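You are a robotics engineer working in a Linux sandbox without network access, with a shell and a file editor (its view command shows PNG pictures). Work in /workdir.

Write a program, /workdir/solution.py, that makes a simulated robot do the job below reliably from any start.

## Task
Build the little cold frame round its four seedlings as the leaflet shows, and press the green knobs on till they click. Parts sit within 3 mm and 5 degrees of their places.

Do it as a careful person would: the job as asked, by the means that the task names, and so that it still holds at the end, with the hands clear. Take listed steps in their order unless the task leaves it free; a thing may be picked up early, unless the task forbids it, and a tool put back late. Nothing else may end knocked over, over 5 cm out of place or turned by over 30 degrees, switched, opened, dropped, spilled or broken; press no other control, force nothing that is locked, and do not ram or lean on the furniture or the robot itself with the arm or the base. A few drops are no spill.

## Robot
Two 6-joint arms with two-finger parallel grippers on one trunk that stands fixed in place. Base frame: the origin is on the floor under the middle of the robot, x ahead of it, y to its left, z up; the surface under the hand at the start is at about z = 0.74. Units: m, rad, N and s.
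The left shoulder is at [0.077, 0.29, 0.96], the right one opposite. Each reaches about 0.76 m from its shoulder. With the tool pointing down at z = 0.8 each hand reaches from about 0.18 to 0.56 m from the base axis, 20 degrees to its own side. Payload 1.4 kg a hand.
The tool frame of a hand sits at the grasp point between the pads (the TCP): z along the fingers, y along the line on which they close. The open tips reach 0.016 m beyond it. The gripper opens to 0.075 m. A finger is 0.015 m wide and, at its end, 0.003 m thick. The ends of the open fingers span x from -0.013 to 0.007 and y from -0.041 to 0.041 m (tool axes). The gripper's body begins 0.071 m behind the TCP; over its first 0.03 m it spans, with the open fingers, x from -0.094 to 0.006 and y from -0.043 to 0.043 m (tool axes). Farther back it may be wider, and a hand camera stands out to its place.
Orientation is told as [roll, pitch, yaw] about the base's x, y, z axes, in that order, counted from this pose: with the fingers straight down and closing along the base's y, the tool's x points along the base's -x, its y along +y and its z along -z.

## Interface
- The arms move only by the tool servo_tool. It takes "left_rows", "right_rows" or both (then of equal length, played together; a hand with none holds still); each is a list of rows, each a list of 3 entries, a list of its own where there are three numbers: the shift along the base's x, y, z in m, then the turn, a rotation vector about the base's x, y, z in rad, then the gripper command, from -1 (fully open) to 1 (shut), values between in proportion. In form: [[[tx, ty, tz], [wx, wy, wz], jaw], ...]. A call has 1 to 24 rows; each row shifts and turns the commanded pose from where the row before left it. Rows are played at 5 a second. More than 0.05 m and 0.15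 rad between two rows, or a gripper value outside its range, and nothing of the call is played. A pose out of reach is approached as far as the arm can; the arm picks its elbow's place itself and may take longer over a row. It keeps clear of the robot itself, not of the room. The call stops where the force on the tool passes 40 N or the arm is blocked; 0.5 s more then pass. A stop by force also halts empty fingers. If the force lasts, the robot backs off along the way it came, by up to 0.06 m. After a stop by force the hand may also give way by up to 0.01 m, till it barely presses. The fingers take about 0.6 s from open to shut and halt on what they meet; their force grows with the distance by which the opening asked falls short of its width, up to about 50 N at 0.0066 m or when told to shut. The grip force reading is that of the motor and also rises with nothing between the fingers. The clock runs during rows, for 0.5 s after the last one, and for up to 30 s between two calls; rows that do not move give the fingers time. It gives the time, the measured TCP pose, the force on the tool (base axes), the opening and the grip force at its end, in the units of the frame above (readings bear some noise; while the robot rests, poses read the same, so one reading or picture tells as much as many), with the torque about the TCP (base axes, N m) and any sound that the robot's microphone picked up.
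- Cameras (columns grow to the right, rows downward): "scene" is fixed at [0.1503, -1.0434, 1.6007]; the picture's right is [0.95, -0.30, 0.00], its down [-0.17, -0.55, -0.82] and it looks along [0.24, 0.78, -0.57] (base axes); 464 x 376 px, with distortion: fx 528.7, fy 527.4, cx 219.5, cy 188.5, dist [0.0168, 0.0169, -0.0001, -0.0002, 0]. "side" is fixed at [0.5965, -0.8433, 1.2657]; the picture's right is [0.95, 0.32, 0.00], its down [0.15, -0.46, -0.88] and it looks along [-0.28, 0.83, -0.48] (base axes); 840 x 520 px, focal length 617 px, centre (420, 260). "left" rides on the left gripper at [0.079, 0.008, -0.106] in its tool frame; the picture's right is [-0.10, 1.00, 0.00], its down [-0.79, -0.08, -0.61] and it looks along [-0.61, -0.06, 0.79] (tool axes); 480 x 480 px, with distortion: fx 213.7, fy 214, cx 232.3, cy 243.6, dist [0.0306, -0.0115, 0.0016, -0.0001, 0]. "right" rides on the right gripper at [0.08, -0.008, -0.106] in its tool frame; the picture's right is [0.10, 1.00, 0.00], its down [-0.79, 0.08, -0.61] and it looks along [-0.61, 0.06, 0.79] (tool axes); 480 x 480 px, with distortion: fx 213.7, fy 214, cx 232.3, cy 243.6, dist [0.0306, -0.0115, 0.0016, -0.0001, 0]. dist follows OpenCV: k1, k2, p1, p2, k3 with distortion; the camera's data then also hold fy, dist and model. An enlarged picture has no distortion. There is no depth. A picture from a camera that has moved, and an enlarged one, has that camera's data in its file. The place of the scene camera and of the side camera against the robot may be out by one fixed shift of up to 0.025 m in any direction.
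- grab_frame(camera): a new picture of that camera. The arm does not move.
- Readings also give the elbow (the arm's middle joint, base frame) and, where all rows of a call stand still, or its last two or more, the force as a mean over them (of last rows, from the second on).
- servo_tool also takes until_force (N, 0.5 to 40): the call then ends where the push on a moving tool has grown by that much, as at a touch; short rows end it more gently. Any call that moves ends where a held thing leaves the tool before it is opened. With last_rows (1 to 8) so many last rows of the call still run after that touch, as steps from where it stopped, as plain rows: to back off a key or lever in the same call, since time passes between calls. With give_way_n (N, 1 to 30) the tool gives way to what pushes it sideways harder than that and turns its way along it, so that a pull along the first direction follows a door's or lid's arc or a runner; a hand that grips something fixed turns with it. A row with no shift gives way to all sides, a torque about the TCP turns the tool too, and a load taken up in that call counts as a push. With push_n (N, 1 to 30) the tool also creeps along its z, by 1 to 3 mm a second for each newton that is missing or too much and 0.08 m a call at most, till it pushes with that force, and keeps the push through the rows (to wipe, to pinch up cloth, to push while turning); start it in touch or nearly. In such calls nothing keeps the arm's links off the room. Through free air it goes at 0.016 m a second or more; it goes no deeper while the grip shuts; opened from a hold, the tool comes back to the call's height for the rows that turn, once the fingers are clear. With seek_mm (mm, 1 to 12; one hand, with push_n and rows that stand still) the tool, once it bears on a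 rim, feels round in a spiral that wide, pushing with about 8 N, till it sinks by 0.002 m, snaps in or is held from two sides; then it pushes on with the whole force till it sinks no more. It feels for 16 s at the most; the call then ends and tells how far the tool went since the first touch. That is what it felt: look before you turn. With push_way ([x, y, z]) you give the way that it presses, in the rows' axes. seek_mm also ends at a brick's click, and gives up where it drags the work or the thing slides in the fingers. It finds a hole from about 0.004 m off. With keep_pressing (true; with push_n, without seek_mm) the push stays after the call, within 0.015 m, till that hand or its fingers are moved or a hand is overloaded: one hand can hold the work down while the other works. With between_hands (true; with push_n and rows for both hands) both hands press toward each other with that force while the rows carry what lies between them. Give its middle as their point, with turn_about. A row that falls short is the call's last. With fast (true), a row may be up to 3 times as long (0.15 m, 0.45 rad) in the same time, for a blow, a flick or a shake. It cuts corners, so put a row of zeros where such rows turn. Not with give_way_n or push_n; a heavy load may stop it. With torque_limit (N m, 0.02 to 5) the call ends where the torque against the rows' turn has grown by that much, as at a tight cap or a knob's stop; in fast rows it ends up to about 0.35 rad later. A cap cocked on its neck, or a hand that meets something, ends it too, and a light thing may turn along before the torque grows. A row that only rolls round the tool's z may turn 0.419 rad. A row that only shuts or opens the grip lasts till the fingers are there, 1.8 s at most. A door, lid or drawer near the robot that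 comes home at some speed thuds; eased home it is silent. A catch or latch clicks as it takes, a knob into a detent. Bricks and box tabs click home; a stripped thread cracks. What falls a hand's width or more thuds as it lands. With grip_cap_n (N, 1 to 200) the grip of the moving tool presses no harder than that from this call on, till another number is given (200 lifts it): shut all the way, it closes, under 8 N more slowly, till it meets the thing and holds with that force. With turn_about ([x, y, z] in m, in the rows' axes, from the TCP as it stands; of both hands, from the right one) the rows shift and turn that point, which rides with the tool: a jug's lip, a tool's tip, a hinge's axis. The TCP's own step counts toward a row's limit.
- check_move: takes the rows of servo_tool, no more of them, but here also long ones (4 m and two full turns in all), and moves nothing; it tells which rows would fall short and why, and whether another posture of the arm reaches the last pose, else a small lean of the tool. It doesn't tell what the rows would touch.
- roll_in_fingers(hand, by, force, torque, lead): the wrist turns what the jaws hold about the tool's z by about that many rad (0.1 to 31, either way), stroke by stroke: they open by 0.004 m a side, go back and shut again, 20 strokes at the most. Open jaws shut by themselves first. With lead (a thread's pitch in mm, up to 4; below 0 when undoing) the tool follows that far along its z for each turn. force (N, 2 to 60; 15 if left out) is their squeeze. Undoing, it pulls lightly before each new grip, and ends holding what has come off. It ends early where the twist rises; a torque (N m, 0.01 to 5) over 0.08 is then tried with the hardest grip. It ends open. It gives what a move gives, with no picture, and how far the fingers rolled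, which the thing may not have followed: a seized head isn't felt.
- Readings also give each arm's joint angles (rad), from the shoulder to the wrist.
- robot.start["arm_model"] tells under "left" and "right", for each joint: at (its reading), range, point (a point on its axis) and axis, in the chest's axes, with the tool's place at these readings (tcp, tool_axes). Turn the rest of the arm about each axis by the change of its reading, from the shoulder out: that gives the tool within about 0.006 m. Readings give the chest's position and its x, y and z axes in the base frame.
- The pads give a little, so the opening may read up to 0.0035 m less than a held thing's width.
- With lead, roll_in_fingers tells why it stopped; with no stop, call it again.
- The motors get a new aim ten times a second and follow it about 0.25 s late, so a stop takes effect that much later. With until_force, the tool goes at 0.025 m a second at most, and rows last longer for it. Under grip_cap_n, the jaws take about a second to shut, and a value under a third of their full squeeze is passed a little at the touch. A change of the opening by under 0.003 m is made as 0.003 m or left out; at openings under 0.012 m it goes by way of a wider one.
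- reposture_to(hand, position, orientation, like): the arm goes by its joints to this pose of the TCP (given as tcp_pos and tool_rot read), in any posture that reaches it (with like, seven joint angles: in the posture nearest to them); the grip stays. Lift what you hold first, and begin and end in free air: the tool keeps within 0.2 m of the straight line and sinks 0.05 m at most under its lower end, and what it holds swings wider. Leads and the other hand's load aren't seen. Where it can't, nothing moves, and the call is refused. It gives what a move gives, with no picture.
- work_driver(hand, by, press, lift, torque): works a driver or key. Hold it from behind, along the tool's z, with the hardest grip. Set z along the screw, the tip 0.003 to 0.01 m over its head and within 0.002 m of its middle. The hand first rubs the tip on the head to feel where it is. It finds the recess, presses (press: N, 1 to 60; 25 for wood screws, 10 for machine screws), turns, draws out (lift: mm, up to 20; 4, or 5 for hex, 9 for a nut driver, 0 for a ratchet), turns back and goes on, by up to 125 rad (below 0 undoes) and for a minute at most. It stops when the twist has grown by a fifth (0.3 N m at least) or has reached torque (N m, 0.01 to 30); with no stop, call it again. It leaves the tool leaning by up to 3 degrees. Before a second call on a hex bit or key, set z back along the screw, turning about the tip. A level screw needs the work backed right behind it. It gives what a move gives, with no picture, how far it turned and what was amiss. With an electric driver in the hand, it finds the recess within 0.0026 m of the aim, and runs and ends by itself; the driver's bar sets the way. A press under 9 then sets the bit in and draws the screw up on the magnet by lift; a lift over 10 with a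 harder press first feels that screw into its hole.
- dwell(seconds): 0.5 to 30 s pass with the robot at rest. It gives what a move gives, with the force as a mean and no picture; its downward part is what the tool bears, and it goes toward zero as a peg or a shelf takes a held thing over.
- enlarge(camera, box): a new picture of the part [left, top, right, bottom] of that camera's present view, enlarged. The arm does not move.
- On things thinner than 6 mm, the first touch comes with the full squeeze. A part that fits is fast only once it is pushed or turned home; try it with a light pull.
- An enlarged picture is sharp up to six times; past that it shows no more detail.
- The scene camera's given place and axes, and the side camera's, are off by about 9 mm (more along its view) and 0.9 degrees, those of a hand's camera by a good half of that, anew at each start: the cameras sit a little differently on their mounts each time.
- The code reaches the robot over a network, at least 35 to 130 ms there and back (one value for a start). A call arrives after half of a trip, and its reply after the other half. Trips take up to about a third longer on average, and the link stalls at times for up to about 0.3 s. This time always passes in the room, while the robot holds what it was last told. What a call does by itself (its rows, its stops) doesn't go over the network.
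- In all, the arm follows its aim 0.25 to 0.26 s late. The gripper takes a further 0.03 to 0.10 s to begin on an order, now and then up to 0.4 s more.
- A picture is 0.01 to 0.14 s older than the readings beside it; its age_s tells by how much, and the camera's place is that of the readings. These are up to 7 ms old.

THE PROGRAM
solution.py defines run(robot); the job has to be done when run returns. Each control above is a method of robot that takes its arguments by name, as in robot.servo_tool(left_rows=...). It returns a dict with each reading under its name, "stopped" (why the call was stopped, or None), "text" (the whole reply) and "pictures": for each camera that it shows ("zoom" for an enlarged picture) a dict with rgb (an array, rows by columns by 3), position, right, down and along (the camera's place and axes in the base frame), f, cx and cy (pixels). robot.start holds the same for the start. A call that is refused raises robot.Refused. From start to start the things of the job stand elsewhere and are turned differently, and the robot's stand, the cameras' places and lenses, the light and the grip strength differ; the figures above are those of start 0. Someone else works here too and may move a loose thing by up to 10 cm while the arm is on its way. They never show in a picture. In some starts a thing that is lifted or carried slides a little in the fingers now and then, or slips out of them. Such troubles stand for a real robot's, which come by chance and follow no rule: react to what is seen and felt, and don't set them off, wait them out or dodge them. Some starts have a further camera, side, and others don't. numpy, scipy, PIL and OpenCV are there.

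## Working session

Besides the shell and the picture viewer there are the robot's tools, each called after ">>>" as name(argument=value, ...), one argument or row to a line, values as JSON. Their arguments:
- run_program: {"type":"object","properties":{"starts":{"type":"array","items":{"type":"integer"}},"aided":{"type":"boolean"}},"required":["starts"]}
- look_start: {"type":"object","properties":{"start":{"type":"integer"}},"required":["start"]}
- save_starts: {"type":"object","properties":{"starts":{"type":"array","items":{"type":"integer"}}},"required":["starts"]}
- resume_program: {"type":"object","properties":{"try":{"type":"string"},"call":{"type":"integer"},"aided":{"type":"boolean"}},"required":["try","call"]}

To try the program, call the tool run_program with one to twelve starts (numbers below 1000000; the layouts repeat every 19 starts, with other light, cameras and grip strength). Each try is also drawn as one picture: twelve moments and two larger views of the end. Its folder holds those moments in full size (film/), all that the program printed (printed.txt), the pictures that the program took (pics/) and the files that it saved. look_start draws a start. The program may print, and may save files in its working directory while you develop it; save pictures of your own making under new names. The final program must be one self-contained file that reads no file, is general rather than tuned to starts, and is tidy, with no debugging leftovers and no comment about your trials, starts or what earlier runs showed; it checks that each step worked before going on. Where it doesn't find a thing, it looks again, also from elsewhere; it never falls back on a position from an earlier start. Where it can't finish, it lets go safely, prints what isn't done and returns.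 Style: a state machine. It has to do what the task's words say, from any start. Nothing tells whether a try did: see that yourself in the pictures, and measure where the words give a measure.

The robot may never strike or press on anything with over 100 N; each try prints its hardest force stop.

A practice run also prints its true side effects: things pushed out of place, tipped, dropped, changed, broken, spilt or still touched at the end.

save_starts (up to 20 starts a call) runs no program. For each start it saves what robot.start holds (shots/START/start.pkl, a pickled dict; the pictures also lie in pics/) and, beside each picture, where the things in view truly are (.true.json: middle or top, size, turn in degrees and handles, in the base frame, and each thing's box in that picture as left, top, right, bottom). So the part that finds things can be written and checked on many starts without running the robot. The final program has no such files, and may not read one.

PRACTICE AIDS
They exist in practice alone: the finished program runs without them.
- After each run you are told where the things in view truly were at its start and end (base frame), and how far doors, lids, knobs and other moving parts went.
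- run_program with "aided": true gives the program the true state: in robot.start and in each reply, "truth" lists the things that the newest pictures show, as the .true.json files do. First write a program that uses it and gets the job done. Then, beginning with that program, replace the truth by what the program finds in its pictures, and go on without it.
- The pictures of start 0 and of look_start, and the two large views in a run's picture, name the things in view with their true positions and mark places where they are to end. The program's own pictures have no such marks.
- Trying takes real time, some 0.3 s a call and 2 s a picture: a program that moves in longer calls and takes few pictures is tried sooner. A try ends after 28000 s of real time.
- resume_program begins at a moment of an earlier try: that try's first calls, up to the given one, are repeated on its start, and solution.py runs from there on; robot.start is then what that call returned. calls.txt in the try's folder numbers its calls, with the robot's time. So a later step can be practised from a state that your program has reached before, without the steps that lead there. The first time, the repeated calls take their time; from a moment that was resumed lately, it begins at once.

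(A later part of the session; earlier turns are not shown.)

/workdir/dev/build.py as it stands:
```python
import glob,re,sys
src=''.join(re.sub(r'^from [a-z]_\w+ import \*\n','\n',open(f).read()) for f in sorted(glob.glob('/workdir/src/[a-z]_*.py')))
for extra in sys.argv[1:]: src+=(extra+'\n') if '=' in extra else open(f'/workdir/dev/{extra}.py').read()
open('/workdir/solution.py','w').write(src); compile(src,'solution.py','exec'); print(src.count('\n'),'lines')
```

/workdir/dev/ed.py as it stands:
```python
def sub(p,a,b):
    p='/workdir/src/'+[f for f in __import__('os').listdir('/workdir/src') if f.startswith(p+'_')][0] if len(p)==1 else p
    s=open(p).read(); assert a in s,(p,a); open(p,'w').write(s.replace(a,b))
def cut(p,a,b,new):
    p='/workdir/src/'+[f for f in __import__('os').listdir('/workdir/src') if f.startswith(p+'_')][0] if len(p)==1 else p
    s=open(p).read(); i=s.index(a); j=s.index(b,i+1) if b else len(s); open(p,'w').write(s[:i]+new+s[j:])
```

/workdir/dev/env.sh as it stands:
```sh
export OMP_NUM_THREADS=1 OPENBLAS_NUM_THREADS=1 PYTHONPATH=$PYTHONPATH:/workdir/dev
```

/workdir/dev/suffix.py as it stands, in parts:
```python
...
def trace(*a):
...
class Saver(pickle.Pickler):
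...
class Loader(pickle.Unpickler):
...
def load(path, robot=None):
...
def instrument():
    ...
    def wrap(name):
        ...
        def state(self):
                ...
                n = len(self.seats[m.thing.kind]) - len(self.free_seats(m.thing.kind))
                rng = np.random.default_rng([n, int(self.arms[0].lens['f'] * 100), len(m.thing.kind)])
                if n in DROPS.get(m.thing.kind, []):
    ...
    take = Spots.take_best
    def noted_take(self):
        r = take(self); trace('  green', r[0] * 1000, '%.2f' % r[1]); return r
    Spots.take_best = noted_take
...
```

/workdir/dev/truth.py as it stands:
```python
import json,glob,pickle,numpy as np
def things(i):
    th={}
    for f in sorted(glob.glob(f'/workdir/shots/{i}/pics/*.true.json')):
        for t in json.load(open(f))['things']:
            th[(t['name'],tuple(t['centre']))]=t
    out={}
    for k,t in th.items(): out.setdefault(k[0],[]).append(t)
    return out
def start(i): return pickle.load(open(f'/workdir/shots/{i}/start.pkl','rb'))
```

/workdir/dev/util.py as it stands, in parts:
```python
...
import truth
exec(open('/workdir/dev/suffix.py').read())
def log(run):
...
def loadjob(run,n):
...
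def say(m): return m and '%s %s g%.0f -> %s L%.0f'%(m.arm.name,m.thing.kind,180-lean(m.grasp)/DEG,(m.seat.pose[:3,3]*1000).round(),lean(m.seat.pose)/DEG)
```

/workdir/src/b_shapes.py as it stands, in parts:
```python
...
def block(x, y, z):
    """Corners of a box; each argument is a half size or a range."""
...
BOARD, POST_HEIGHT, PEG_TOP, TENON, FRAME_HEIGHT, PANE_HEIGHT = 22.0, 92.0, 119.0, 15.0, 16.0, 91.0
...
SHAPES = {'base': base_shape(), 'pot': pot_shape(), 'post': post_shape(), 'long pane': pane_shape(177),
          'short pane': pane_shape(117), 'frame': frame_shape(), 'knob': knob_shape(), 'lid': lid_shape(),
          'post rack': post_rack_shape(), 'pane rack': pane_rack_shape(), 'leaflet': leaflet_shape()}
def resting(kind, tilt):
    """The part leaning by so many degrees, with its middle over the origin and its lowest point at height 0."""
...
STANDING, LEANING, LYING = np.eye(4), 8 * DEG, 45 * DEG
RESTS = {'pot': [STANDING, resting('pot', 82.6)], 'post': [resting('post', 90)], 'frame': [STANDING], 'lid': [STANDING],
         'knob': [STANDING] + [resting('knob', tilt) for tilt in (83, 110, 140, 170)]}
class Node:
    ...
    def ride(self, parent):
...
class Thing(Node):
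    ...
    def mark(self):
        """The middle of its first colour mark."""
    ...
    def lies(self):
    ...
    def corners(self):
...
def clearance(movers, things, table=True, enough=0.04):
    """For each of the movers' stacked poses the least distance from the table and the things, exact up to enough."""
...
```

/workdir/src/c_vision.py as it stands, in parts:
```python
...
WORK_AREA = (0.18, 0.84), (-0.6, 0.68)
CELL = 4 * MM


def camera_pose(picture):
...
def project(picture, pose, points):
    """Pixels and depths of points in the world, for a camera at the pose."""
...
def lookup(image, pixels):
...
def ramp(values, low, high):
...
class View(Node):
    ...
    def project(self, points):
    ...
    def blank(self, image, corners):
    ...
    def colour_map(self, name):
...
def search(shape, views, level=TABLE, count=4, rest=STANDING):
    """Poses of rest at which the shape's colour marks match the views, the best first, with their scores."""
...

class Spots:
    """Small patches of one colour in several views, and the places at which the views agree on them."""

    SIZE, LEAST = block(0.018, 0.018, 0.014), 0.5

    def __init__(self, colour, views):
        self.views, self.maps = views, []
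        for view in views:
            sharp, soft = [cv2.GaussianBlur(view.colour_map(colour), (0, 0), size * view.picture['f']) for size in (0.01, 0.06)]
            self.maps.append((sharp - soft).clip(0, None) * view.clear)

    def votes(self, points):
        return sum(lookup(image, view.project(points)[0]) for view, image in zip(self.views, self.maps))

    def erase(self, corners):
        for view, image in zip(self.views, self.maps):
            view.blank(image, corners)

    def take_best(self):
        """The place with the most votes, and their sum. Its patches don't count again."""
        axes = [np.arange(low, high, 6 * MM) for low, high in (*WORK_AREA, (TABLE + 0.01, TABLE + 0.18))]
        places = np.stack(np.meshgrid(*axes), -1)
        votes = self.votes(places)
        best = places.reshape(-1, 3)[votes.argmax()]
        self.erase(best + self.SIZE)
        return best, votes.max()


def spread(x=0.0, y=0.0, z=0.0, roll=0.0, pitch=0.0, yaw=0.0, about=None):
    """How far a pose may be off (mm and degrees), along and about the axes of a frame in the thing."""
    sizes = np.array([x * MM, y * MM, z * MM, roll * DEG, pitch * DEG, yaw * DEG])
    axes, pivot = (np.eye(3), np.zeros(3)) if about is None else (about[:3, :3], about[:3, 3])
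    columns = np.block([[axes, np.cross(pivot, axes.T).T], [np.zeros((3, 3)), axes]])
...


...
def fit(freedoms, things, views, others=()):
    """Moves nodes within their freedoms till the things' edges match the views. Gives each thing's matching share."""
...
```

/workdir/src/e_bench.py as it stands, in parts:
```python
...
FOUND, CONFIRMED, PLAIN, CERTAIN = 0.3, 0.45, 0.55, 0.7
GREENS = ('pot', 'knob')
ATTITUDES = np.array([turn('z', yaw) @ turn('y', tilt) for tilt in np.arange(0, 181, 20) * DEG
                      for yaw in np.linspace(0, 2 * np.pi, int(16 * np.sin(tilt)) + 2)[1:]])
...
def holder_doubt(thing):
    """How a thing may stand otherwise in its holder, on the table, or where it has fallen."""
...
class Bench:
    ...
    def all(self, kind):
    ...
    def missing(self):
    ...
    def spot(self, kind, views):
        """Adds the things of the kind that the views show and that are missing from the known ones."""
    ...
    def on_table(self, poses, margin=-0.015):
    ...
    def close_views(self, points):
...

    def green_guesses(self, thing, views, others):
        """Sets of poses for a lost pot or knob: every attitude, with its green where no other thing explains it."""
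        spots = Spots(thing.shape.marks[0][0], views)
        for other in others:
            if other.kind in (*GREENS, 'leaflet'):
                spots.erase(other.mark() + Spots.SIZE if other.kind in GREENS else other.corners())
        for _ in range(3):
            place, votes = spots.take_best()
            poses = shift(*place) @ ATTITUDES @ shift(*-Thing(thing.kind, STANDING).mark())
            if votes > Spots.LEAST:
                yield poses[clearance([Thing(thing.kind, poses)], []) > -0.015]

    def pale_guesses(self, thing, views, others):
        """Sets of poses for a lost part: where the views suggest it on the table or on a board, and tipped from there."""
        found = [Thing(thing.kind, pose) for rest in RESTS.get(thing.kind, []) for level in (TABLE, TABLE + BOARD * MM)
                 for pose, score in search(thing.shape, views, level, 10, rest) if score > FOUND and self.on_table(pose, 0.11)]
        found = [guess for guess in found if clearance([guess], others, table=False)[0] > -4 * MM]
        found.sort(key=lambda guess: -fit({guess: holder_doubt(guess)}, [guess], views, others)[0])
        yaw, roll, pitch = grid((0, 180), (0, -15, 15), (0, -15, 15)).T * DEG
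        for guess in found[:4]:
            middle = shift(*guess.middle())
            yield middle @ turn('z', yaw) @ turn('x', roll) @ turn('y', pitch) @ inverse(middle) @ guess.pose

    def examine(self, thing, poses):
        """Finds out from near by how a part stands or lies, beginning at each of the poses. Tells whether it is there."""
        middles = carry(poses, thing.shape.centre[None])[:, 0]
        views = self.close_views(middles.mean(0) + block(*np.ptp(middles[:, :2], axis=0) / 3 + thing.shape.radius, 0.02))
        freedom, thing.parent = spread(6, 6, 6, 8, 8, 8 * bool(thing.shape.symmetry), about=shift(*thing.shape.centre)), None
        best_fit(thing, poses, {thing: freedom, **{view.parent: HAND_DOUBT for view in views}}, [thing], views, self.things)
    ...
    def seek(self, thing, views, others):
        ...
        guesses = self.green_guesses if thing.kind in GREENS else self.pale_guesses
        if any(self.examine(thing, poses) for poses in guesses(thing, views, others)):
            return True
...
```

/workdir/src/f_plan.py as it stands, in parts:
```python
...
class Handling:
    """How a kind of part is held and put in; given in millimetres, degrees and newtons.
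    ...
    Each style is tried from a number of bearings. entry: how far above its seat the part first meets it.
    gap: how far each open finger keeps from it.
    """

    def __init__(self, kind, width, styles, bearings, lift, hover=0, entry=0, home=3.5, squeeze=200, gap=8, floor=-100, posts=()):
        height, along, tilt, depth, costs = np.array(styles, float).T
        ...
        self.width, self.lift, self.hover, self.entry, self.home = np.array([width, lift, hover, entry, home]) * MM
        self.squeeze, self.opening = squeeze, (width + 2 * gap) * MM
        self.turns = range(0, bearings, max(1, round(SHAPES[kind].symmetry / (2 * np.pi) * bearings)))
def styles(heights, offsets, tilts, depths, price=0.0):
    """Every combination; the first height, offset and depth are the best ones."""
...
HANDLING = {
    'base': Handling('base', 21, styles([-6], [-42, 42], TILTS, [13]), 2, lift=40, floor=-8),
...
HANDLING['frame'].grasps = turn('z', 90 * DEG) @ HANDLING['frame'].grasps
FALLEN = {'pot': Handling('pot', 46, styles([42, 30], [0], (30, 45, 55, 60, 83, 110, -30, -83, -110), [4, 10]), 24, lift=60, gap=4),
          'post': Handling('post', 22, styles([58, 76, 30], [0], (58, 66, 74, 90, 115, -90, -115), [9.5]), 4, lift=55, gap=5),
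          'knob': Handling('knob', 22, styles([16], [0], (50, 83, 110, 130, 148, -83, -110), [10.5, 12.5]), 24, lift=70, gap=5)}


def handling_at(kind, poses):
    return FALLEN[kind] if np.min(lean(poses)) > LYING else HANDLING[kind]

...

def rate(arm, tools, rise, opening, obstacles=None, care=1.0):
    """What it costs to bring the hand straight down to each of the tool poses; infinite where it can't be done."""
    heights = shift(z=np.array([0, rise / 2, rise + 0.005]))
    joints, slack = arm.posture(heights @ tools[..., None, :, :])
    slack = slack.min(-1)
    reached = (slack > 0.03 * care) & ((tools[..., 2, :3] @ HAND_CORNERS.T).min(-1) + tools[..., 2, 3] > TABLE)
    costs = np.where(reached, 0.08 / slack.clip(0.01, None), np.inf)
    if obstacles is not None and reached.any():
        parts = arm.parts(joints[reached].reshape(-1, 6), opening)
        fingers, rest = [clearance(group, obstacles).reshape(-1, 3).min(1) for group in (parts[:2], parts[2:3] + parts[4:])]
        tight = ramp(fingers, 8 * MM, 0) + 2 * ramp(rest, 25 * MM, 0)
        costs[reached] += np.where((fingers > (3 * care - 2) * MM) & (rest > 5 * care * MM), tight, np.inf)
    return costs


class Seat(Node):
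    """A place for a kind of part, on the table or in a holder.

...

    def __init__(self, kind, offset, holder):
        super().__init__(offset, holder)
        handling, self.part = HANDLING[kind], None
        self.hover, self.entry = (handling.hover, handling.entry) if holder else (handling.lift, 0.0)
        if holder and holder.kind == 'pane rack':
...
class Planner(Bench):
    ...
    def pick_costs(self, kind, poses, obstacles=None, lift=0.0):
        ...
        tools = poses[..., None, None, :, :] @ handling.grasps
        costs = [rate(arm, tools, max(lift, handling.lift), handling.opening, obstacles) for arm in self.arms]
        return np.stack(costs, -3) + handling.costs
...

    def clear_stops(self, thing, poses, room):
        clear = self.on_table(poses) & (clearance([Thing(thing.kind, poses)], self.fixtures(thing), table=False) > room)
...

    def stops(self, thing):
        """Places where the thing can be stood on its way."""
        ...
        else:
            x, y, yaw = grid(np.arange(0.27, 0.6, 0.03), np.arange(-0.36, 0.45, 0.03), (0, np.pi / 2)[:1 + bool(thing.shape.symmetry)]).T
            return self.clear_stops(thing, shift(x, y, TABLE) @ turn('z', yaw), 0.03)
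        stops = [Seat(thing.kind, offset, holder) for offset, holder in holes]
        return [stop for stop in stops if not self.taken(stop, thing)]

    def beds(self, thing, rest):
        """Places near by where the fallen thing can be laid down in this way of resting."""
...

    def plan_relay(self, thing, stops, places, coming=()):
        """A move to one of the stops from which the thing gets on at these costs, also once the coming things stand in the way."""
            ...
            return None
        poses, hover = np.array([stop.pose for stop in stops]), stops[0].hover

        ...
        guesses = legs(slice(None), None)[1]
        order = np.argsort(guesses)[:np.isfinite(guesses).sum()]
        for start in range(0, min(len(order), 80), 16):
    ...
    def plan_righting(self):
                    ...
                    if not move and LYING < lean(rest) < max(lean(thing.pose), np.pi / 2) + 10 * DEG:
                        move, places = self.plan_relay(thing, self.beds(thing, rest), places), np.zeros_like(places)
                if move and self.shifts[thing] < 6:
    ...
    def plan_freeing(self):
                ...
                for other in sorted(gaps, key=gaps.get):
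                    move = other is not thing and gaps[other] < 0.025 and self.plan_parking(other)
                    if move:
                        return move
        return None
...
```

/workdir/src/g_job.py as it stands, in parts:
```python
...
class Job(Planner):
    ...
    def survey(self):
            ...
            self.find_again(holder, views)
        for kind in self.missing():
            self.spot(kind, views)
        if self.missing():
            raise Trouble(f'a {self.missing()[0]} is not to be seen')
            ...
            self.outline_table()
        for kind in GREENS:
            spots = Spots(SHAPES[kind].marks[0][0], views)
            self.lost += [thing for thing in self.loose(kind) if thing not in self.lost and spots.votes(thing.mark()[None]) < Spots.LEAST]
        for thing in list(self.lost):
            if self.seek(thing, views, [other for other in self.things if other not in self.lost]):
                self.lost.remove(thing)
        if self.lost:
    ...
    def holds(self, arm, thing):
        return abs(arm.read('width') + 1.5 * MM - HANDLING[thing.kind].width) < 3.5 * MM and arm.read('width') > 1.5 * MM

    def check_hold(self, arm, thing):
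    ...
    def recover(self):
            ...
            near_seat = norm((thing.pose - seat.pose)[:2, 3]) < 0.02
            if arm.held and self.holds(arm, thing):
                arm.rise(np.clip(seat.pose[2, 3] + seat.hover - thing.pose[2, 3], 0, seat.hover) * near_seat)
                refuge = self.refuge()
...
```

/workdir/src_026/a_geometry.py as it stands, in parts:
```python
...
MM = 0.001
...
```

```bash
cd /workdir/dev; . ./env.sh; cat > /tmp/e.py <<'EOF'
from ed import *
cut('c','class Spots:','def spread(','''class Spots:
    """Small patches of a kind's first colour in several views, without those that known things explain."""

    SIZE, LEAST = block(0.018, 0.018, 0.014), 0.3

    def __init__(self, kind, views, known=()):
        self.views, self.maps = views, []
        for view in views:
            image = view.colour_map(SHAPES[kind].marks[0][0])
            sharp, soft = [cv2.GaussianBlur(image, (0, 0), size * view.picture['f']) for size in (0.018, 0.06)]
            self.maps.append((sharp - soft).clip(0, None) * view.clear)
        for thing in known:
            if thing.kind in (*GREENS, 'leaflet'):
                self.erase(thing.mark() + self.SIZE if thing.kind in GREENS else thing.corners())

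    def erase(self, corners):
        for view, image in zip(self.views, self.maps):
            view.blank(image, corners)

    def votes(self, points):
        return sum(lookup(image, view.project(points)[0]) for view, image in zip(self.views, self.maps))

    def take_best(self, ranges=(*WORK_AREA, (TABLE + 0.01, TABLE + 0.18))):
        """The place on which the views agree best, and their votes for it. Its patches don't count again."""
        places = np.stack(np.meshgrid(*[np.arange(low, high, 5 * MM) for low, high in ranges]), -1)
        votes = self.votes(places)
        best = places.reshape(-1, 3)[votes.argmax()]
        self.erase(best + self.SIZE)
        return best, votes.max()


''')
sub('c','CELL = 4 * MM\n',"CELL = 4 * MM\nGREENS = ('pot', 'knob')\n")
sub('e',"GREENS = ('pot', 'knob')\n","")
cut('e','    def green_guesses','        freedom, thing.parent =','''    def green_guesses(self, thing, views, others):
        """Near views and poses for a lost pot or knob: every attitude, with its green where no other thing explains it."""
        spots = Spots(thing.kind, views, others)
        for _ in range(3):
            place, votes = spots.take_best()
            if votes > Spots.LEAST:
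                near = self.close_views(place + block(*[thing.shape.radius + 0.03] * 2, 0.02))
                place = Spots(thing.kind, views + near * 3, others).take_best(np.c_[place - 0.05, place + 0.05])[0]
                poses = shift(*place) @ ATTITUDES @ shift(*-Thing(thing.kind, STANDING).mark())
                heights = clearance([Thing(thing.kind, poses)], [])
                yield near, poses[heights > min(heights.max(), 0) - 0.015]

    def pale_guesses(self, thing, views, others):
        """Near views and poses for a lost part: where it seems to rest on the table or on a board, and tipped from there."""
        found = [Thing(thing.kind, pose) for rest in RESTS.get(thing.kind, []) for level in (TABLE, TABLE + BOARD * MM)
                 for pose, score in search(thing.shape, views, level, 10, rest) if score > FOUND and self.on_table(pose, 0.11)]
        found = [guess for guess in found if clearance([guess], others, table=False)[0] > -4 * MM]
        found.sort(key=lambda guess: -fit({guess: holder_doubt(guess)}, [guess], views, others)[0])
        yaw, roll, pitch = grid((0, 180), (0, -15, 15), (0, -15, 15)).T * DEG
        for guess in found[:4]:
            middle = shift(*guess.middle())
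            near = self.close_views(guess.middle() + block(*[thing.shape.radius] * 2, 0.02))
            yield near, middle @ turn('z', yaw) @ turn('x', roll) @ turn('y', pitch) @ inverse(middle) @ guess.pose

    def examine(self, thing, views, poses):
        """Finds out how a part stands or lies, beginning at each of the poses. Tells whether it is there."""
''')
sub('e','any(self.examine(thing, poses) for poses in guesses(thing, views, others))','any(self.examine(thing, *guess) for guess in guesses(thing, views, others))')
sub('g','''        for kind in GREENS:
            spots = Spots(SHAPES[kind].marks[0][0], views)
            self.lost += [thing for thing in self.loose(kind) if thing not in self.lost and spots.votes(thing.mark()[None]) < Spots.LEAST]
''','')
sub('g','''        for kind in self.missing():
            self.spot(kind, views)
''','''        for kind in GREENS:
            spots = Spots(kind, views)
            self.lost += [thing for thing in self.loose(kind) if thing not in self.lost and spots.votes(thing.mark()[None]) < Spots.LEAST]
        for kind in self.missing():
            self.spot(kind, views)
''')
cut('f','def rate(','class Seat','''def rate(arm, tools, rise, opening, obstacles=None, care=1.0):
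    """What it costs to bring the hand straight down to each of the tool poses; infinite where it can't be done."""
    costs = np.full(tools.shape[:-2], np.inf)
    usable = (tools[..., 2, :3] @ HAND_CORNERS.T).min(-1) + tools[..., 2, 3] > TABLE
    joints, slack = arm.posture(shift(z=np.array([0, rise / 2, rise + 0.005])) @ tools[usable][:, None])
    reached = slack.min(-1) > 0.03 * care
    usable[usable] = reached
    costs[usable] = 0.08 / slack[reached].min(-1).clip(0.01, None)
    if obstacles is not None and reached.any():
        parts = arm.parts(joints[reached].reshape(-1, 6), opening)
        fingers, rest = [clearance(group, obstacles).reshape(-1, 3).min(1) for group in (parts[:2], parts[2:3] + parts[4:])]
        tight = ramp(fingers, 8 * MM, 0) + 2 * ramp(rest, 25 * MM, 0)
        costs[usable] += np.where((fingers > (3 * care - 2) * MM) & (rest > 5 * care * MM), tight, np.inf)
    return costs


''')
sub('f','''    def __init__(self, kind, offset, holder):
        super().__init__(offset, holder)
        handling, self.part = HANDLING[kind], None
''','''    def __init__(self, kind, offset, holder, cost=0.0):
        super().__init__(offset, holder)
        handling, self.part, self.cost = HANDLING[kind], None, cost
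''')
cut('f','    def clear_stops','    def stops','''    def table_stops(self, thing, rest=STANDING):
        """Free places on the table for the thing in this way of resting. Tight ones cost more."""
        yaws = (0, 90)[:1 + bool(thing.shape.symmetry)] if rest is STANDING else range(0, 360, 45)
        x, y, yaw = grid(np.arange(0.27, 0.6, 0.03), np.arange(-0.42, 0.48, 0.03), yaws).T
        poses = shift(x, y, TABLE) @ turn('z', yaw * DEG) @ rest
        room = clearance([Thing(thing.kind, poses)], self.fixtures(thing), table=False) * self.on_table(shift(x, y))
        return [Seat(thing.kind, poses[k], None, 3 * ramp(room[k], 0.032, 0.015)) for k in np.argsort(-room)[:400] if room[k] > 0.015]

''')
cut('f','''            x, y, yaw = grid(np.arange(0.27, 0.6, 0.03), np.arange(-0.36''','''        stops = [Seat(thing.kind, offset, holder) for''','''            return self.table_stops(thing)
''')
cut('f','    def beds','    def plan_relay','')
sub('f','self.beds(thing, rest)','self.table_stops(thing, rest)')
cut('f','''        poses, hover = np.array([stop.pose''','''        order = np.argsort(guesses)''','''        poses, costs, hover = np.array([stop.pose for stop in stops]), np.array([stop.cost for stop in stops]), stops[0].hover

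        def legs(chosen, obstacles):
            first = picks + self.place_costs(handling, poses[chosen], hover, obstacles)
            second = self.pick_costs(thing.kind, poses[chosen], obstacles and [*obstacles, *coming], hover) + places
            return first, first.min((1, 2, 3)) + second.min((1, 2, 3)) + costs[chosen]

        guesses = np.concatenate([legs(slice(start, start + 50), None)[1] for start in range(0, len(stops), 50)])
''')
sub('/workdir/dev/suffix.py',"np.random.default_rng([n, int(self.arms[0].lens['f'] * 100), len(m.thing.kind)])","np.random.default_rng()")
sub('/workdir/dev/suffix.py',"""def noted_take(self):
        r = take(self);""","""def noted_take(self, *a):
        r = take(self, *a);""")
EOF
python /tmp/e.py; python - <<'EOF'
from util import *
for run,n in (('029_start104',365),('029_start105',331),('029_start105',353)):
    job=loadjob(run,n)
    t=[t for t in job.all('pot') if t.lies()][0]
    print(run,n,t.pose[:3,3]*1000,t.pose[:3,2])
    t0=time.time()
    stops=job.stops(t); print(' stops',len(stops),'beds',len(job.table_stops(t,RESTS['pot'][1])))
    print(' parking',say(job.plan_parking(t)),time.time()-t0)
    print(' righting',say(job.plan_righting()),time.time()-t0)
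    print(' freeing',say(job.plan_freeing()),time.time()-t0)
EOF
```

```text
029_start104 365 [480.35 180.29 777.83] [ 0.72 -0.67  0.16]
 stops 29 beds 147
 parking None 0.9304111003875732
 righting left pot g83 -> [245. 215. 757.] L83 6.487879753112793
 freeing None 6.647268295288086
029_start105 331 [435.98 109.42 777.8 ] [0.44 0.89 0.12]
 stops 61 beds 312
 parking None 0.5390498638153076
 righting None 0.7650563716888428
 freeing left pot g20 -> [300. 180. 740.] L0 4.353375673294067
029_start105 353 [436.81 109.43 777.8 ] [0.44 0.89 0.12]
 stops 55 beds 287
 parking None 1.187943935394287
 righting left pot g110 -> [ 270. -114.  757.] L83 5.7749269008636475
 freeing None 5.922693729400635
```

```bash
cd /workdir/dev; . ./env.sh; python - <<'EOF'
from ed import *
sub('f','''table=False) * self.on_table(shift(x, y))
''','''table=False) * self.on_table(poses) * self.on_table(shift(x, y))
''')
EOF
cat > r1.py <<'EOF'
from util import *
import re
rng=np.random.default_rng(int(sys.argv[1]))
res=collections.Counter()
for run in sys.argv[2:]:
    ns=[int(l.split()[0]) for l in open(f'/workdir/runs/{run}/trace.txt') if re.search(r'STATE grasp \w+ pot .*740\..* to .*752',l)]
    for n in ns[:4]:
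      for rep in range(3):
        job=loadjob(run,n); t=job.move.thing; a=t.pose[:3,3]; b=job.move.seat.pose[:3,3]
        others=[o for o in job.things if o is not t]
        while True:
            p=a+(b-a)*rng.random()+rng.normal(0,.05,3); yaw=rng.random()*7
            onbase=(abs(carry(inverse(job.base.pose),p[None])[0,:2])<(.1,.07)).all()
            t.offset,t.parent=shift(p[0],p[1],TABLE+onbase*.0221)@turn('z',yaw)@RESTS['pot'][1],None
            c=clearance([t],others,table=False)[0]
            if c>0 and (rep==0 or c<.002) and job.on_table(t.pose,.02): break
        if onbase: t.ride(job.base)
        log=[]; start=(t.middle()*1000).round(),t.pose[:2,2].round(1); t0=time.time()
        for _ in range(6):
            m=job.plan_righting() or job.plan_freeing()
            if not m: break
            log.append(say(m)); job.unseat(m.thing); m.thing.offset,m.thing.parent=m.seat.offset,m.seat.parent
        ok=not t.lies(); res[ok,len(log)]+=1
        if not ok:
            near=sorted((round(clearance([t],[o],table=False)[0]*1000),o.kind) for o in others)[:2]
            print(run,n,rep,*start,'free',np.isfinite(job.pick_costs('pot',t.pose)).sum(),'picks',np.isfinite(job.picks(t)).sum(),near,log,flush=True)
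            with open('/tmp/case_%s_%d_%d.pkl'%(run,n,rep),'wb') as f: Saver(f).dump(('choose',0,job))
print(sorted(res.items()))
EOF
(timeout 570 python r1.py 1 029_start100 029_start101 029_start102 029_start103 029_start104 > /tmp/o1.txt 2>&1 &) ; timeout 570 python r1.py 2 029_start105 029_start106 029_start107 026_start33 026_start23 > /tmp/o2.txt 2>&1; sleep 5; cat /tmp/o1.txt /tmp/o2.txt
```

```text
029_start100 229 2 [ 444. -177.  762.] [-0.9  0.5] free 101 picks 0 [(7, 'base'), (13, 'lid')] ['right lid g20 -> [ 420. -270.  740.] L0', 'right lid g20 -> [ 420. -270.  740.] L0', 'right lid g20 -> [ 420. -270.  740.] L0', 'right lid g20 -> [ 420. -270.  740.] L0', 'right lid g20 -> [ 420. -270.  740.] L0', 'right lid g20 -> [ 420. -270.  740.] L0']
029_start102 185 0 [ 594. -208.  762.] [-1.  -0.1] free 30 picks 0 [(36, 'post rack'), (40, 'base')] []
029_start102 185 1 [ 577. -119.  762.] [-1. -0.] free 49 picks 0 [(2, 'knob'), (10, 'leaflet')] []
029_start104 246 0 [564.  15. 762.] [0.1 1. ] free 97 picks 0 [(1, 'base'), (28, 'post rack')] ['left pot g40 -> [270. 240. 740.] L0']
029_start104 246 2 [604. -33. 762.] [0.9 0.4] free 20 picks 0 [(0, 'post rack'), (16, 'post')] []
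[((False, 0), 3), ((False, 1), 1), ((False, 6), 1), ((True, 1), 35), ((True, 2), 18), ((True, 3), 2)]
029_start106 135 2 [545.  68. 762.] [-0.2  1. ] free 101 picks 0 [(2, 'base'), (40, 'frame')] []
026_start33 129 0 [614.  13. 762.] [ 0.2 -1. ] free 66 picks 0 [(34, 'post rack'), (40, 'base')] []
026_start33 129 1 [505. 100. 784.] [-0.3  0.9] free 185 picks 0 [(0, 'base'), (23, 'post rack')] []
[((False, 0), 3), ((True, 1), 35), ((True, 2), 22)]
```

```bash
cd /workdir/dev; . ./env.sh; cat > r2.py <<'EOF'
from util import *
H=Handling('pot', 46, styles([42, 30, 16], [0], (30, 45, 55, 60,70, 83,96, 110,125,140, -30,-45,-60, -83, -110), [4, 10]), 24, lift=60, gap=4)
for f in sorted(glob.glob('/tmp/case_*.pkl')):
    job=load(f)[2]; t=[t for t in job.all('pot') if t.lies()][0]
    out=[]
    for h,care,gap,lift in ((FALLEN['pot'],.3,4,60),(FALLEN['pot'],1,4,20),(H,1,4,60),(H,.3,4,60),(H,.3,2,30)):
        c=np.array([rate(a,t.pose@h.grasps,lift*MM,(46+2*gap)*MM,job.fixtures(t),care) for a in job.arms])
        ok=np.isfinite(c).any(0); g=h.grasps[ok]
        out.append((int(ok.sum()),sorted({(int(round(180-lean(x)/DEG))) for x in g})[:5]))
    print(f[10:],out)
EOF
python r2.py
```

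```text
026_start33_129_0.pkl [(1, [110]), (0, []), (0, []), (3, [70, 110]), (6, [70, 110, 125])]
026_start33_129_1.pkl [(0, []), (0, []), (13, [60]), (19, [60, 96]), (20, [60, 96])]
029_start100_229_2.pkl [(5, [30, 55, 60, 83]), (0, []), (12, [45, 60]), (30, [30, 45, 55, 60, 83]), (38, [30, 45, 55, 60, 83])]
029_start102_185_0.pkl [(0, []), (0, []), (0, []), (0, []), (0, [])]
029_start102_185_1.pkl [(0, []), (0, []), (1, [45]), (2, [45, 60]), (3, [45, 60])]
029_start104_246_0.pkl [(0, []), (0, []), (0, []), (2, [45, 60]), (3, [30, 45, 60])]
029_start104_246_2.pkl [(1, [110]), (0, []), (0, []), (1, [110]), (2, [96, 110])]
029_start106_135_2.pkl [(0, []), (0, []), (0, []), (4, [45, 60, 110, 125]), (10, [45, 60, 83, 110, 125])]
```

```bash
cd /workdir/dev; . ./env.sh; cat > /tmp/e.py <<'EOF'
from ed import *
sub('f','''    gap: how far each open finger keeps from it.
''','''    care: the share of the usual room that the hand leaves round the part and other things.
''')
sub('f','squeeze=200, gap=8, floor','squeeze=200, care=1.0, floor')
sub('f','self.squeeze, self.opening = squeeze, (width + 2 * gap) * MM','self.squeeze, self.care, self.opening = squeeze, care, (width + 4 + 12 * care) * MM')
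cut('f',"FALLEN = {",'def handling_at','''FALLEN = {
    'pot': Handling('pot', 46, styles([42, 30, 18], [0], (30, 45, 55, 60, 70, 83, 96, 110, 125, -30, -83, -110), [4, 10]), 24, lift=60, care=0.35),
    'post': Handling('post', 22, styles([58, 76, 30], [0], (58, 66, 74, 90, 115, -90, -115), [9.5]), 4, lift=55, care=0.5),
    'knob': Handling('knob', 22, styles([16], [0], (50, 83, 110, 130, 148, -83, -110), [10.5, 12.5]), 24, lift=70, care=0.5)}


''')
sub('f','max(lift, handling.lift), handling.opening, obstacles)','max(lift, handling.lift), handling.opening, obstacles, handling.care)')
sub('f','''tight = ramp(fingers, 8 * MM, 0) + 2 * ramp(rest, 25 * MM, 0)''','''tight = ramp(fingers, 8 * MM, 0) + 2 * ramp(rest, 25 * MM, 0) + 3 * ((fingers < 1 * MM) | (rest < 5 * MM))''')
sub('f','''                    move = other is not thing and gaps[other] < 0.025 and self.plan_parking(other)
                    if move:
''','''                    move = other is not thing and gaps[other] < 0.025 and self.shifts[other] < 2 and self.plan_parking(other)
                    if move:
                        self.shifts[other] += 2
''')
sub('g','''        return abs(arm.read('width') + 1.5 * MM - HANDLING[thing.kind].width) < 3.5 * MM and arm.read('width') > 1.5 * MM
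''','''        width = HANDLING[thing.kind].width
        return max(1.5 * MM, 0.8 * width - 0.5 * MM) < arm.read('width') < width + 2 * MM
''')
sub('g','''            if arm.held and self.holds(arm, thing):
''','''            arm.grip(arm.opening)
            if arm.held and self.holds(arm, thing):
''')
EOF
python /tmp/e.py; python - <<'EOF'
from util import *
for f in sorted(glob.glob('/tmp/case_*.pkl')):
    job=load(f)[2]; t=[t for t in job.all('pot') if t.lies()][0]; log=[]; t0=time.time()
    for _ in range(6):
        m=job.plan_righting() or job.plan_freeing()
        if not m: break
        log.append(say(m)); job.unseat(m.thing); m.thing.offset,m.thing.parent=m.seat.offset,m.seat.parent
    print(f[10:],log,'%.0f'%(time.time()-t0))
EOF
python build.py suffix "STOP_AFTER=['pot']" "DROPS={'pot':[0,2,3]}"
```

```text
026_start33_129_0.pkl ['right pot g70 -> [ 360. -204.  757.] L83', 'right pot g55 -> [270. 210. 740.] L0'] 18
026_start33_129_1.pkl [] 1
029_start100_229_2.pkl ['right pot g30 -> [ 330. -420.  740.] L0'] 7
029_start102_185_0.pkl [] 0
029_start102_185_1.pkl [] 0
029_start104_246_0.pkl [] 0
029_start104_246_2.pkl ['left pot g110 -> [ 450. -114.  757.] L83', 'right pot g55 -> [270. 240. 740.] L0'] 19
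029_start106_135_2.pkl [] 0
2345 lines
```

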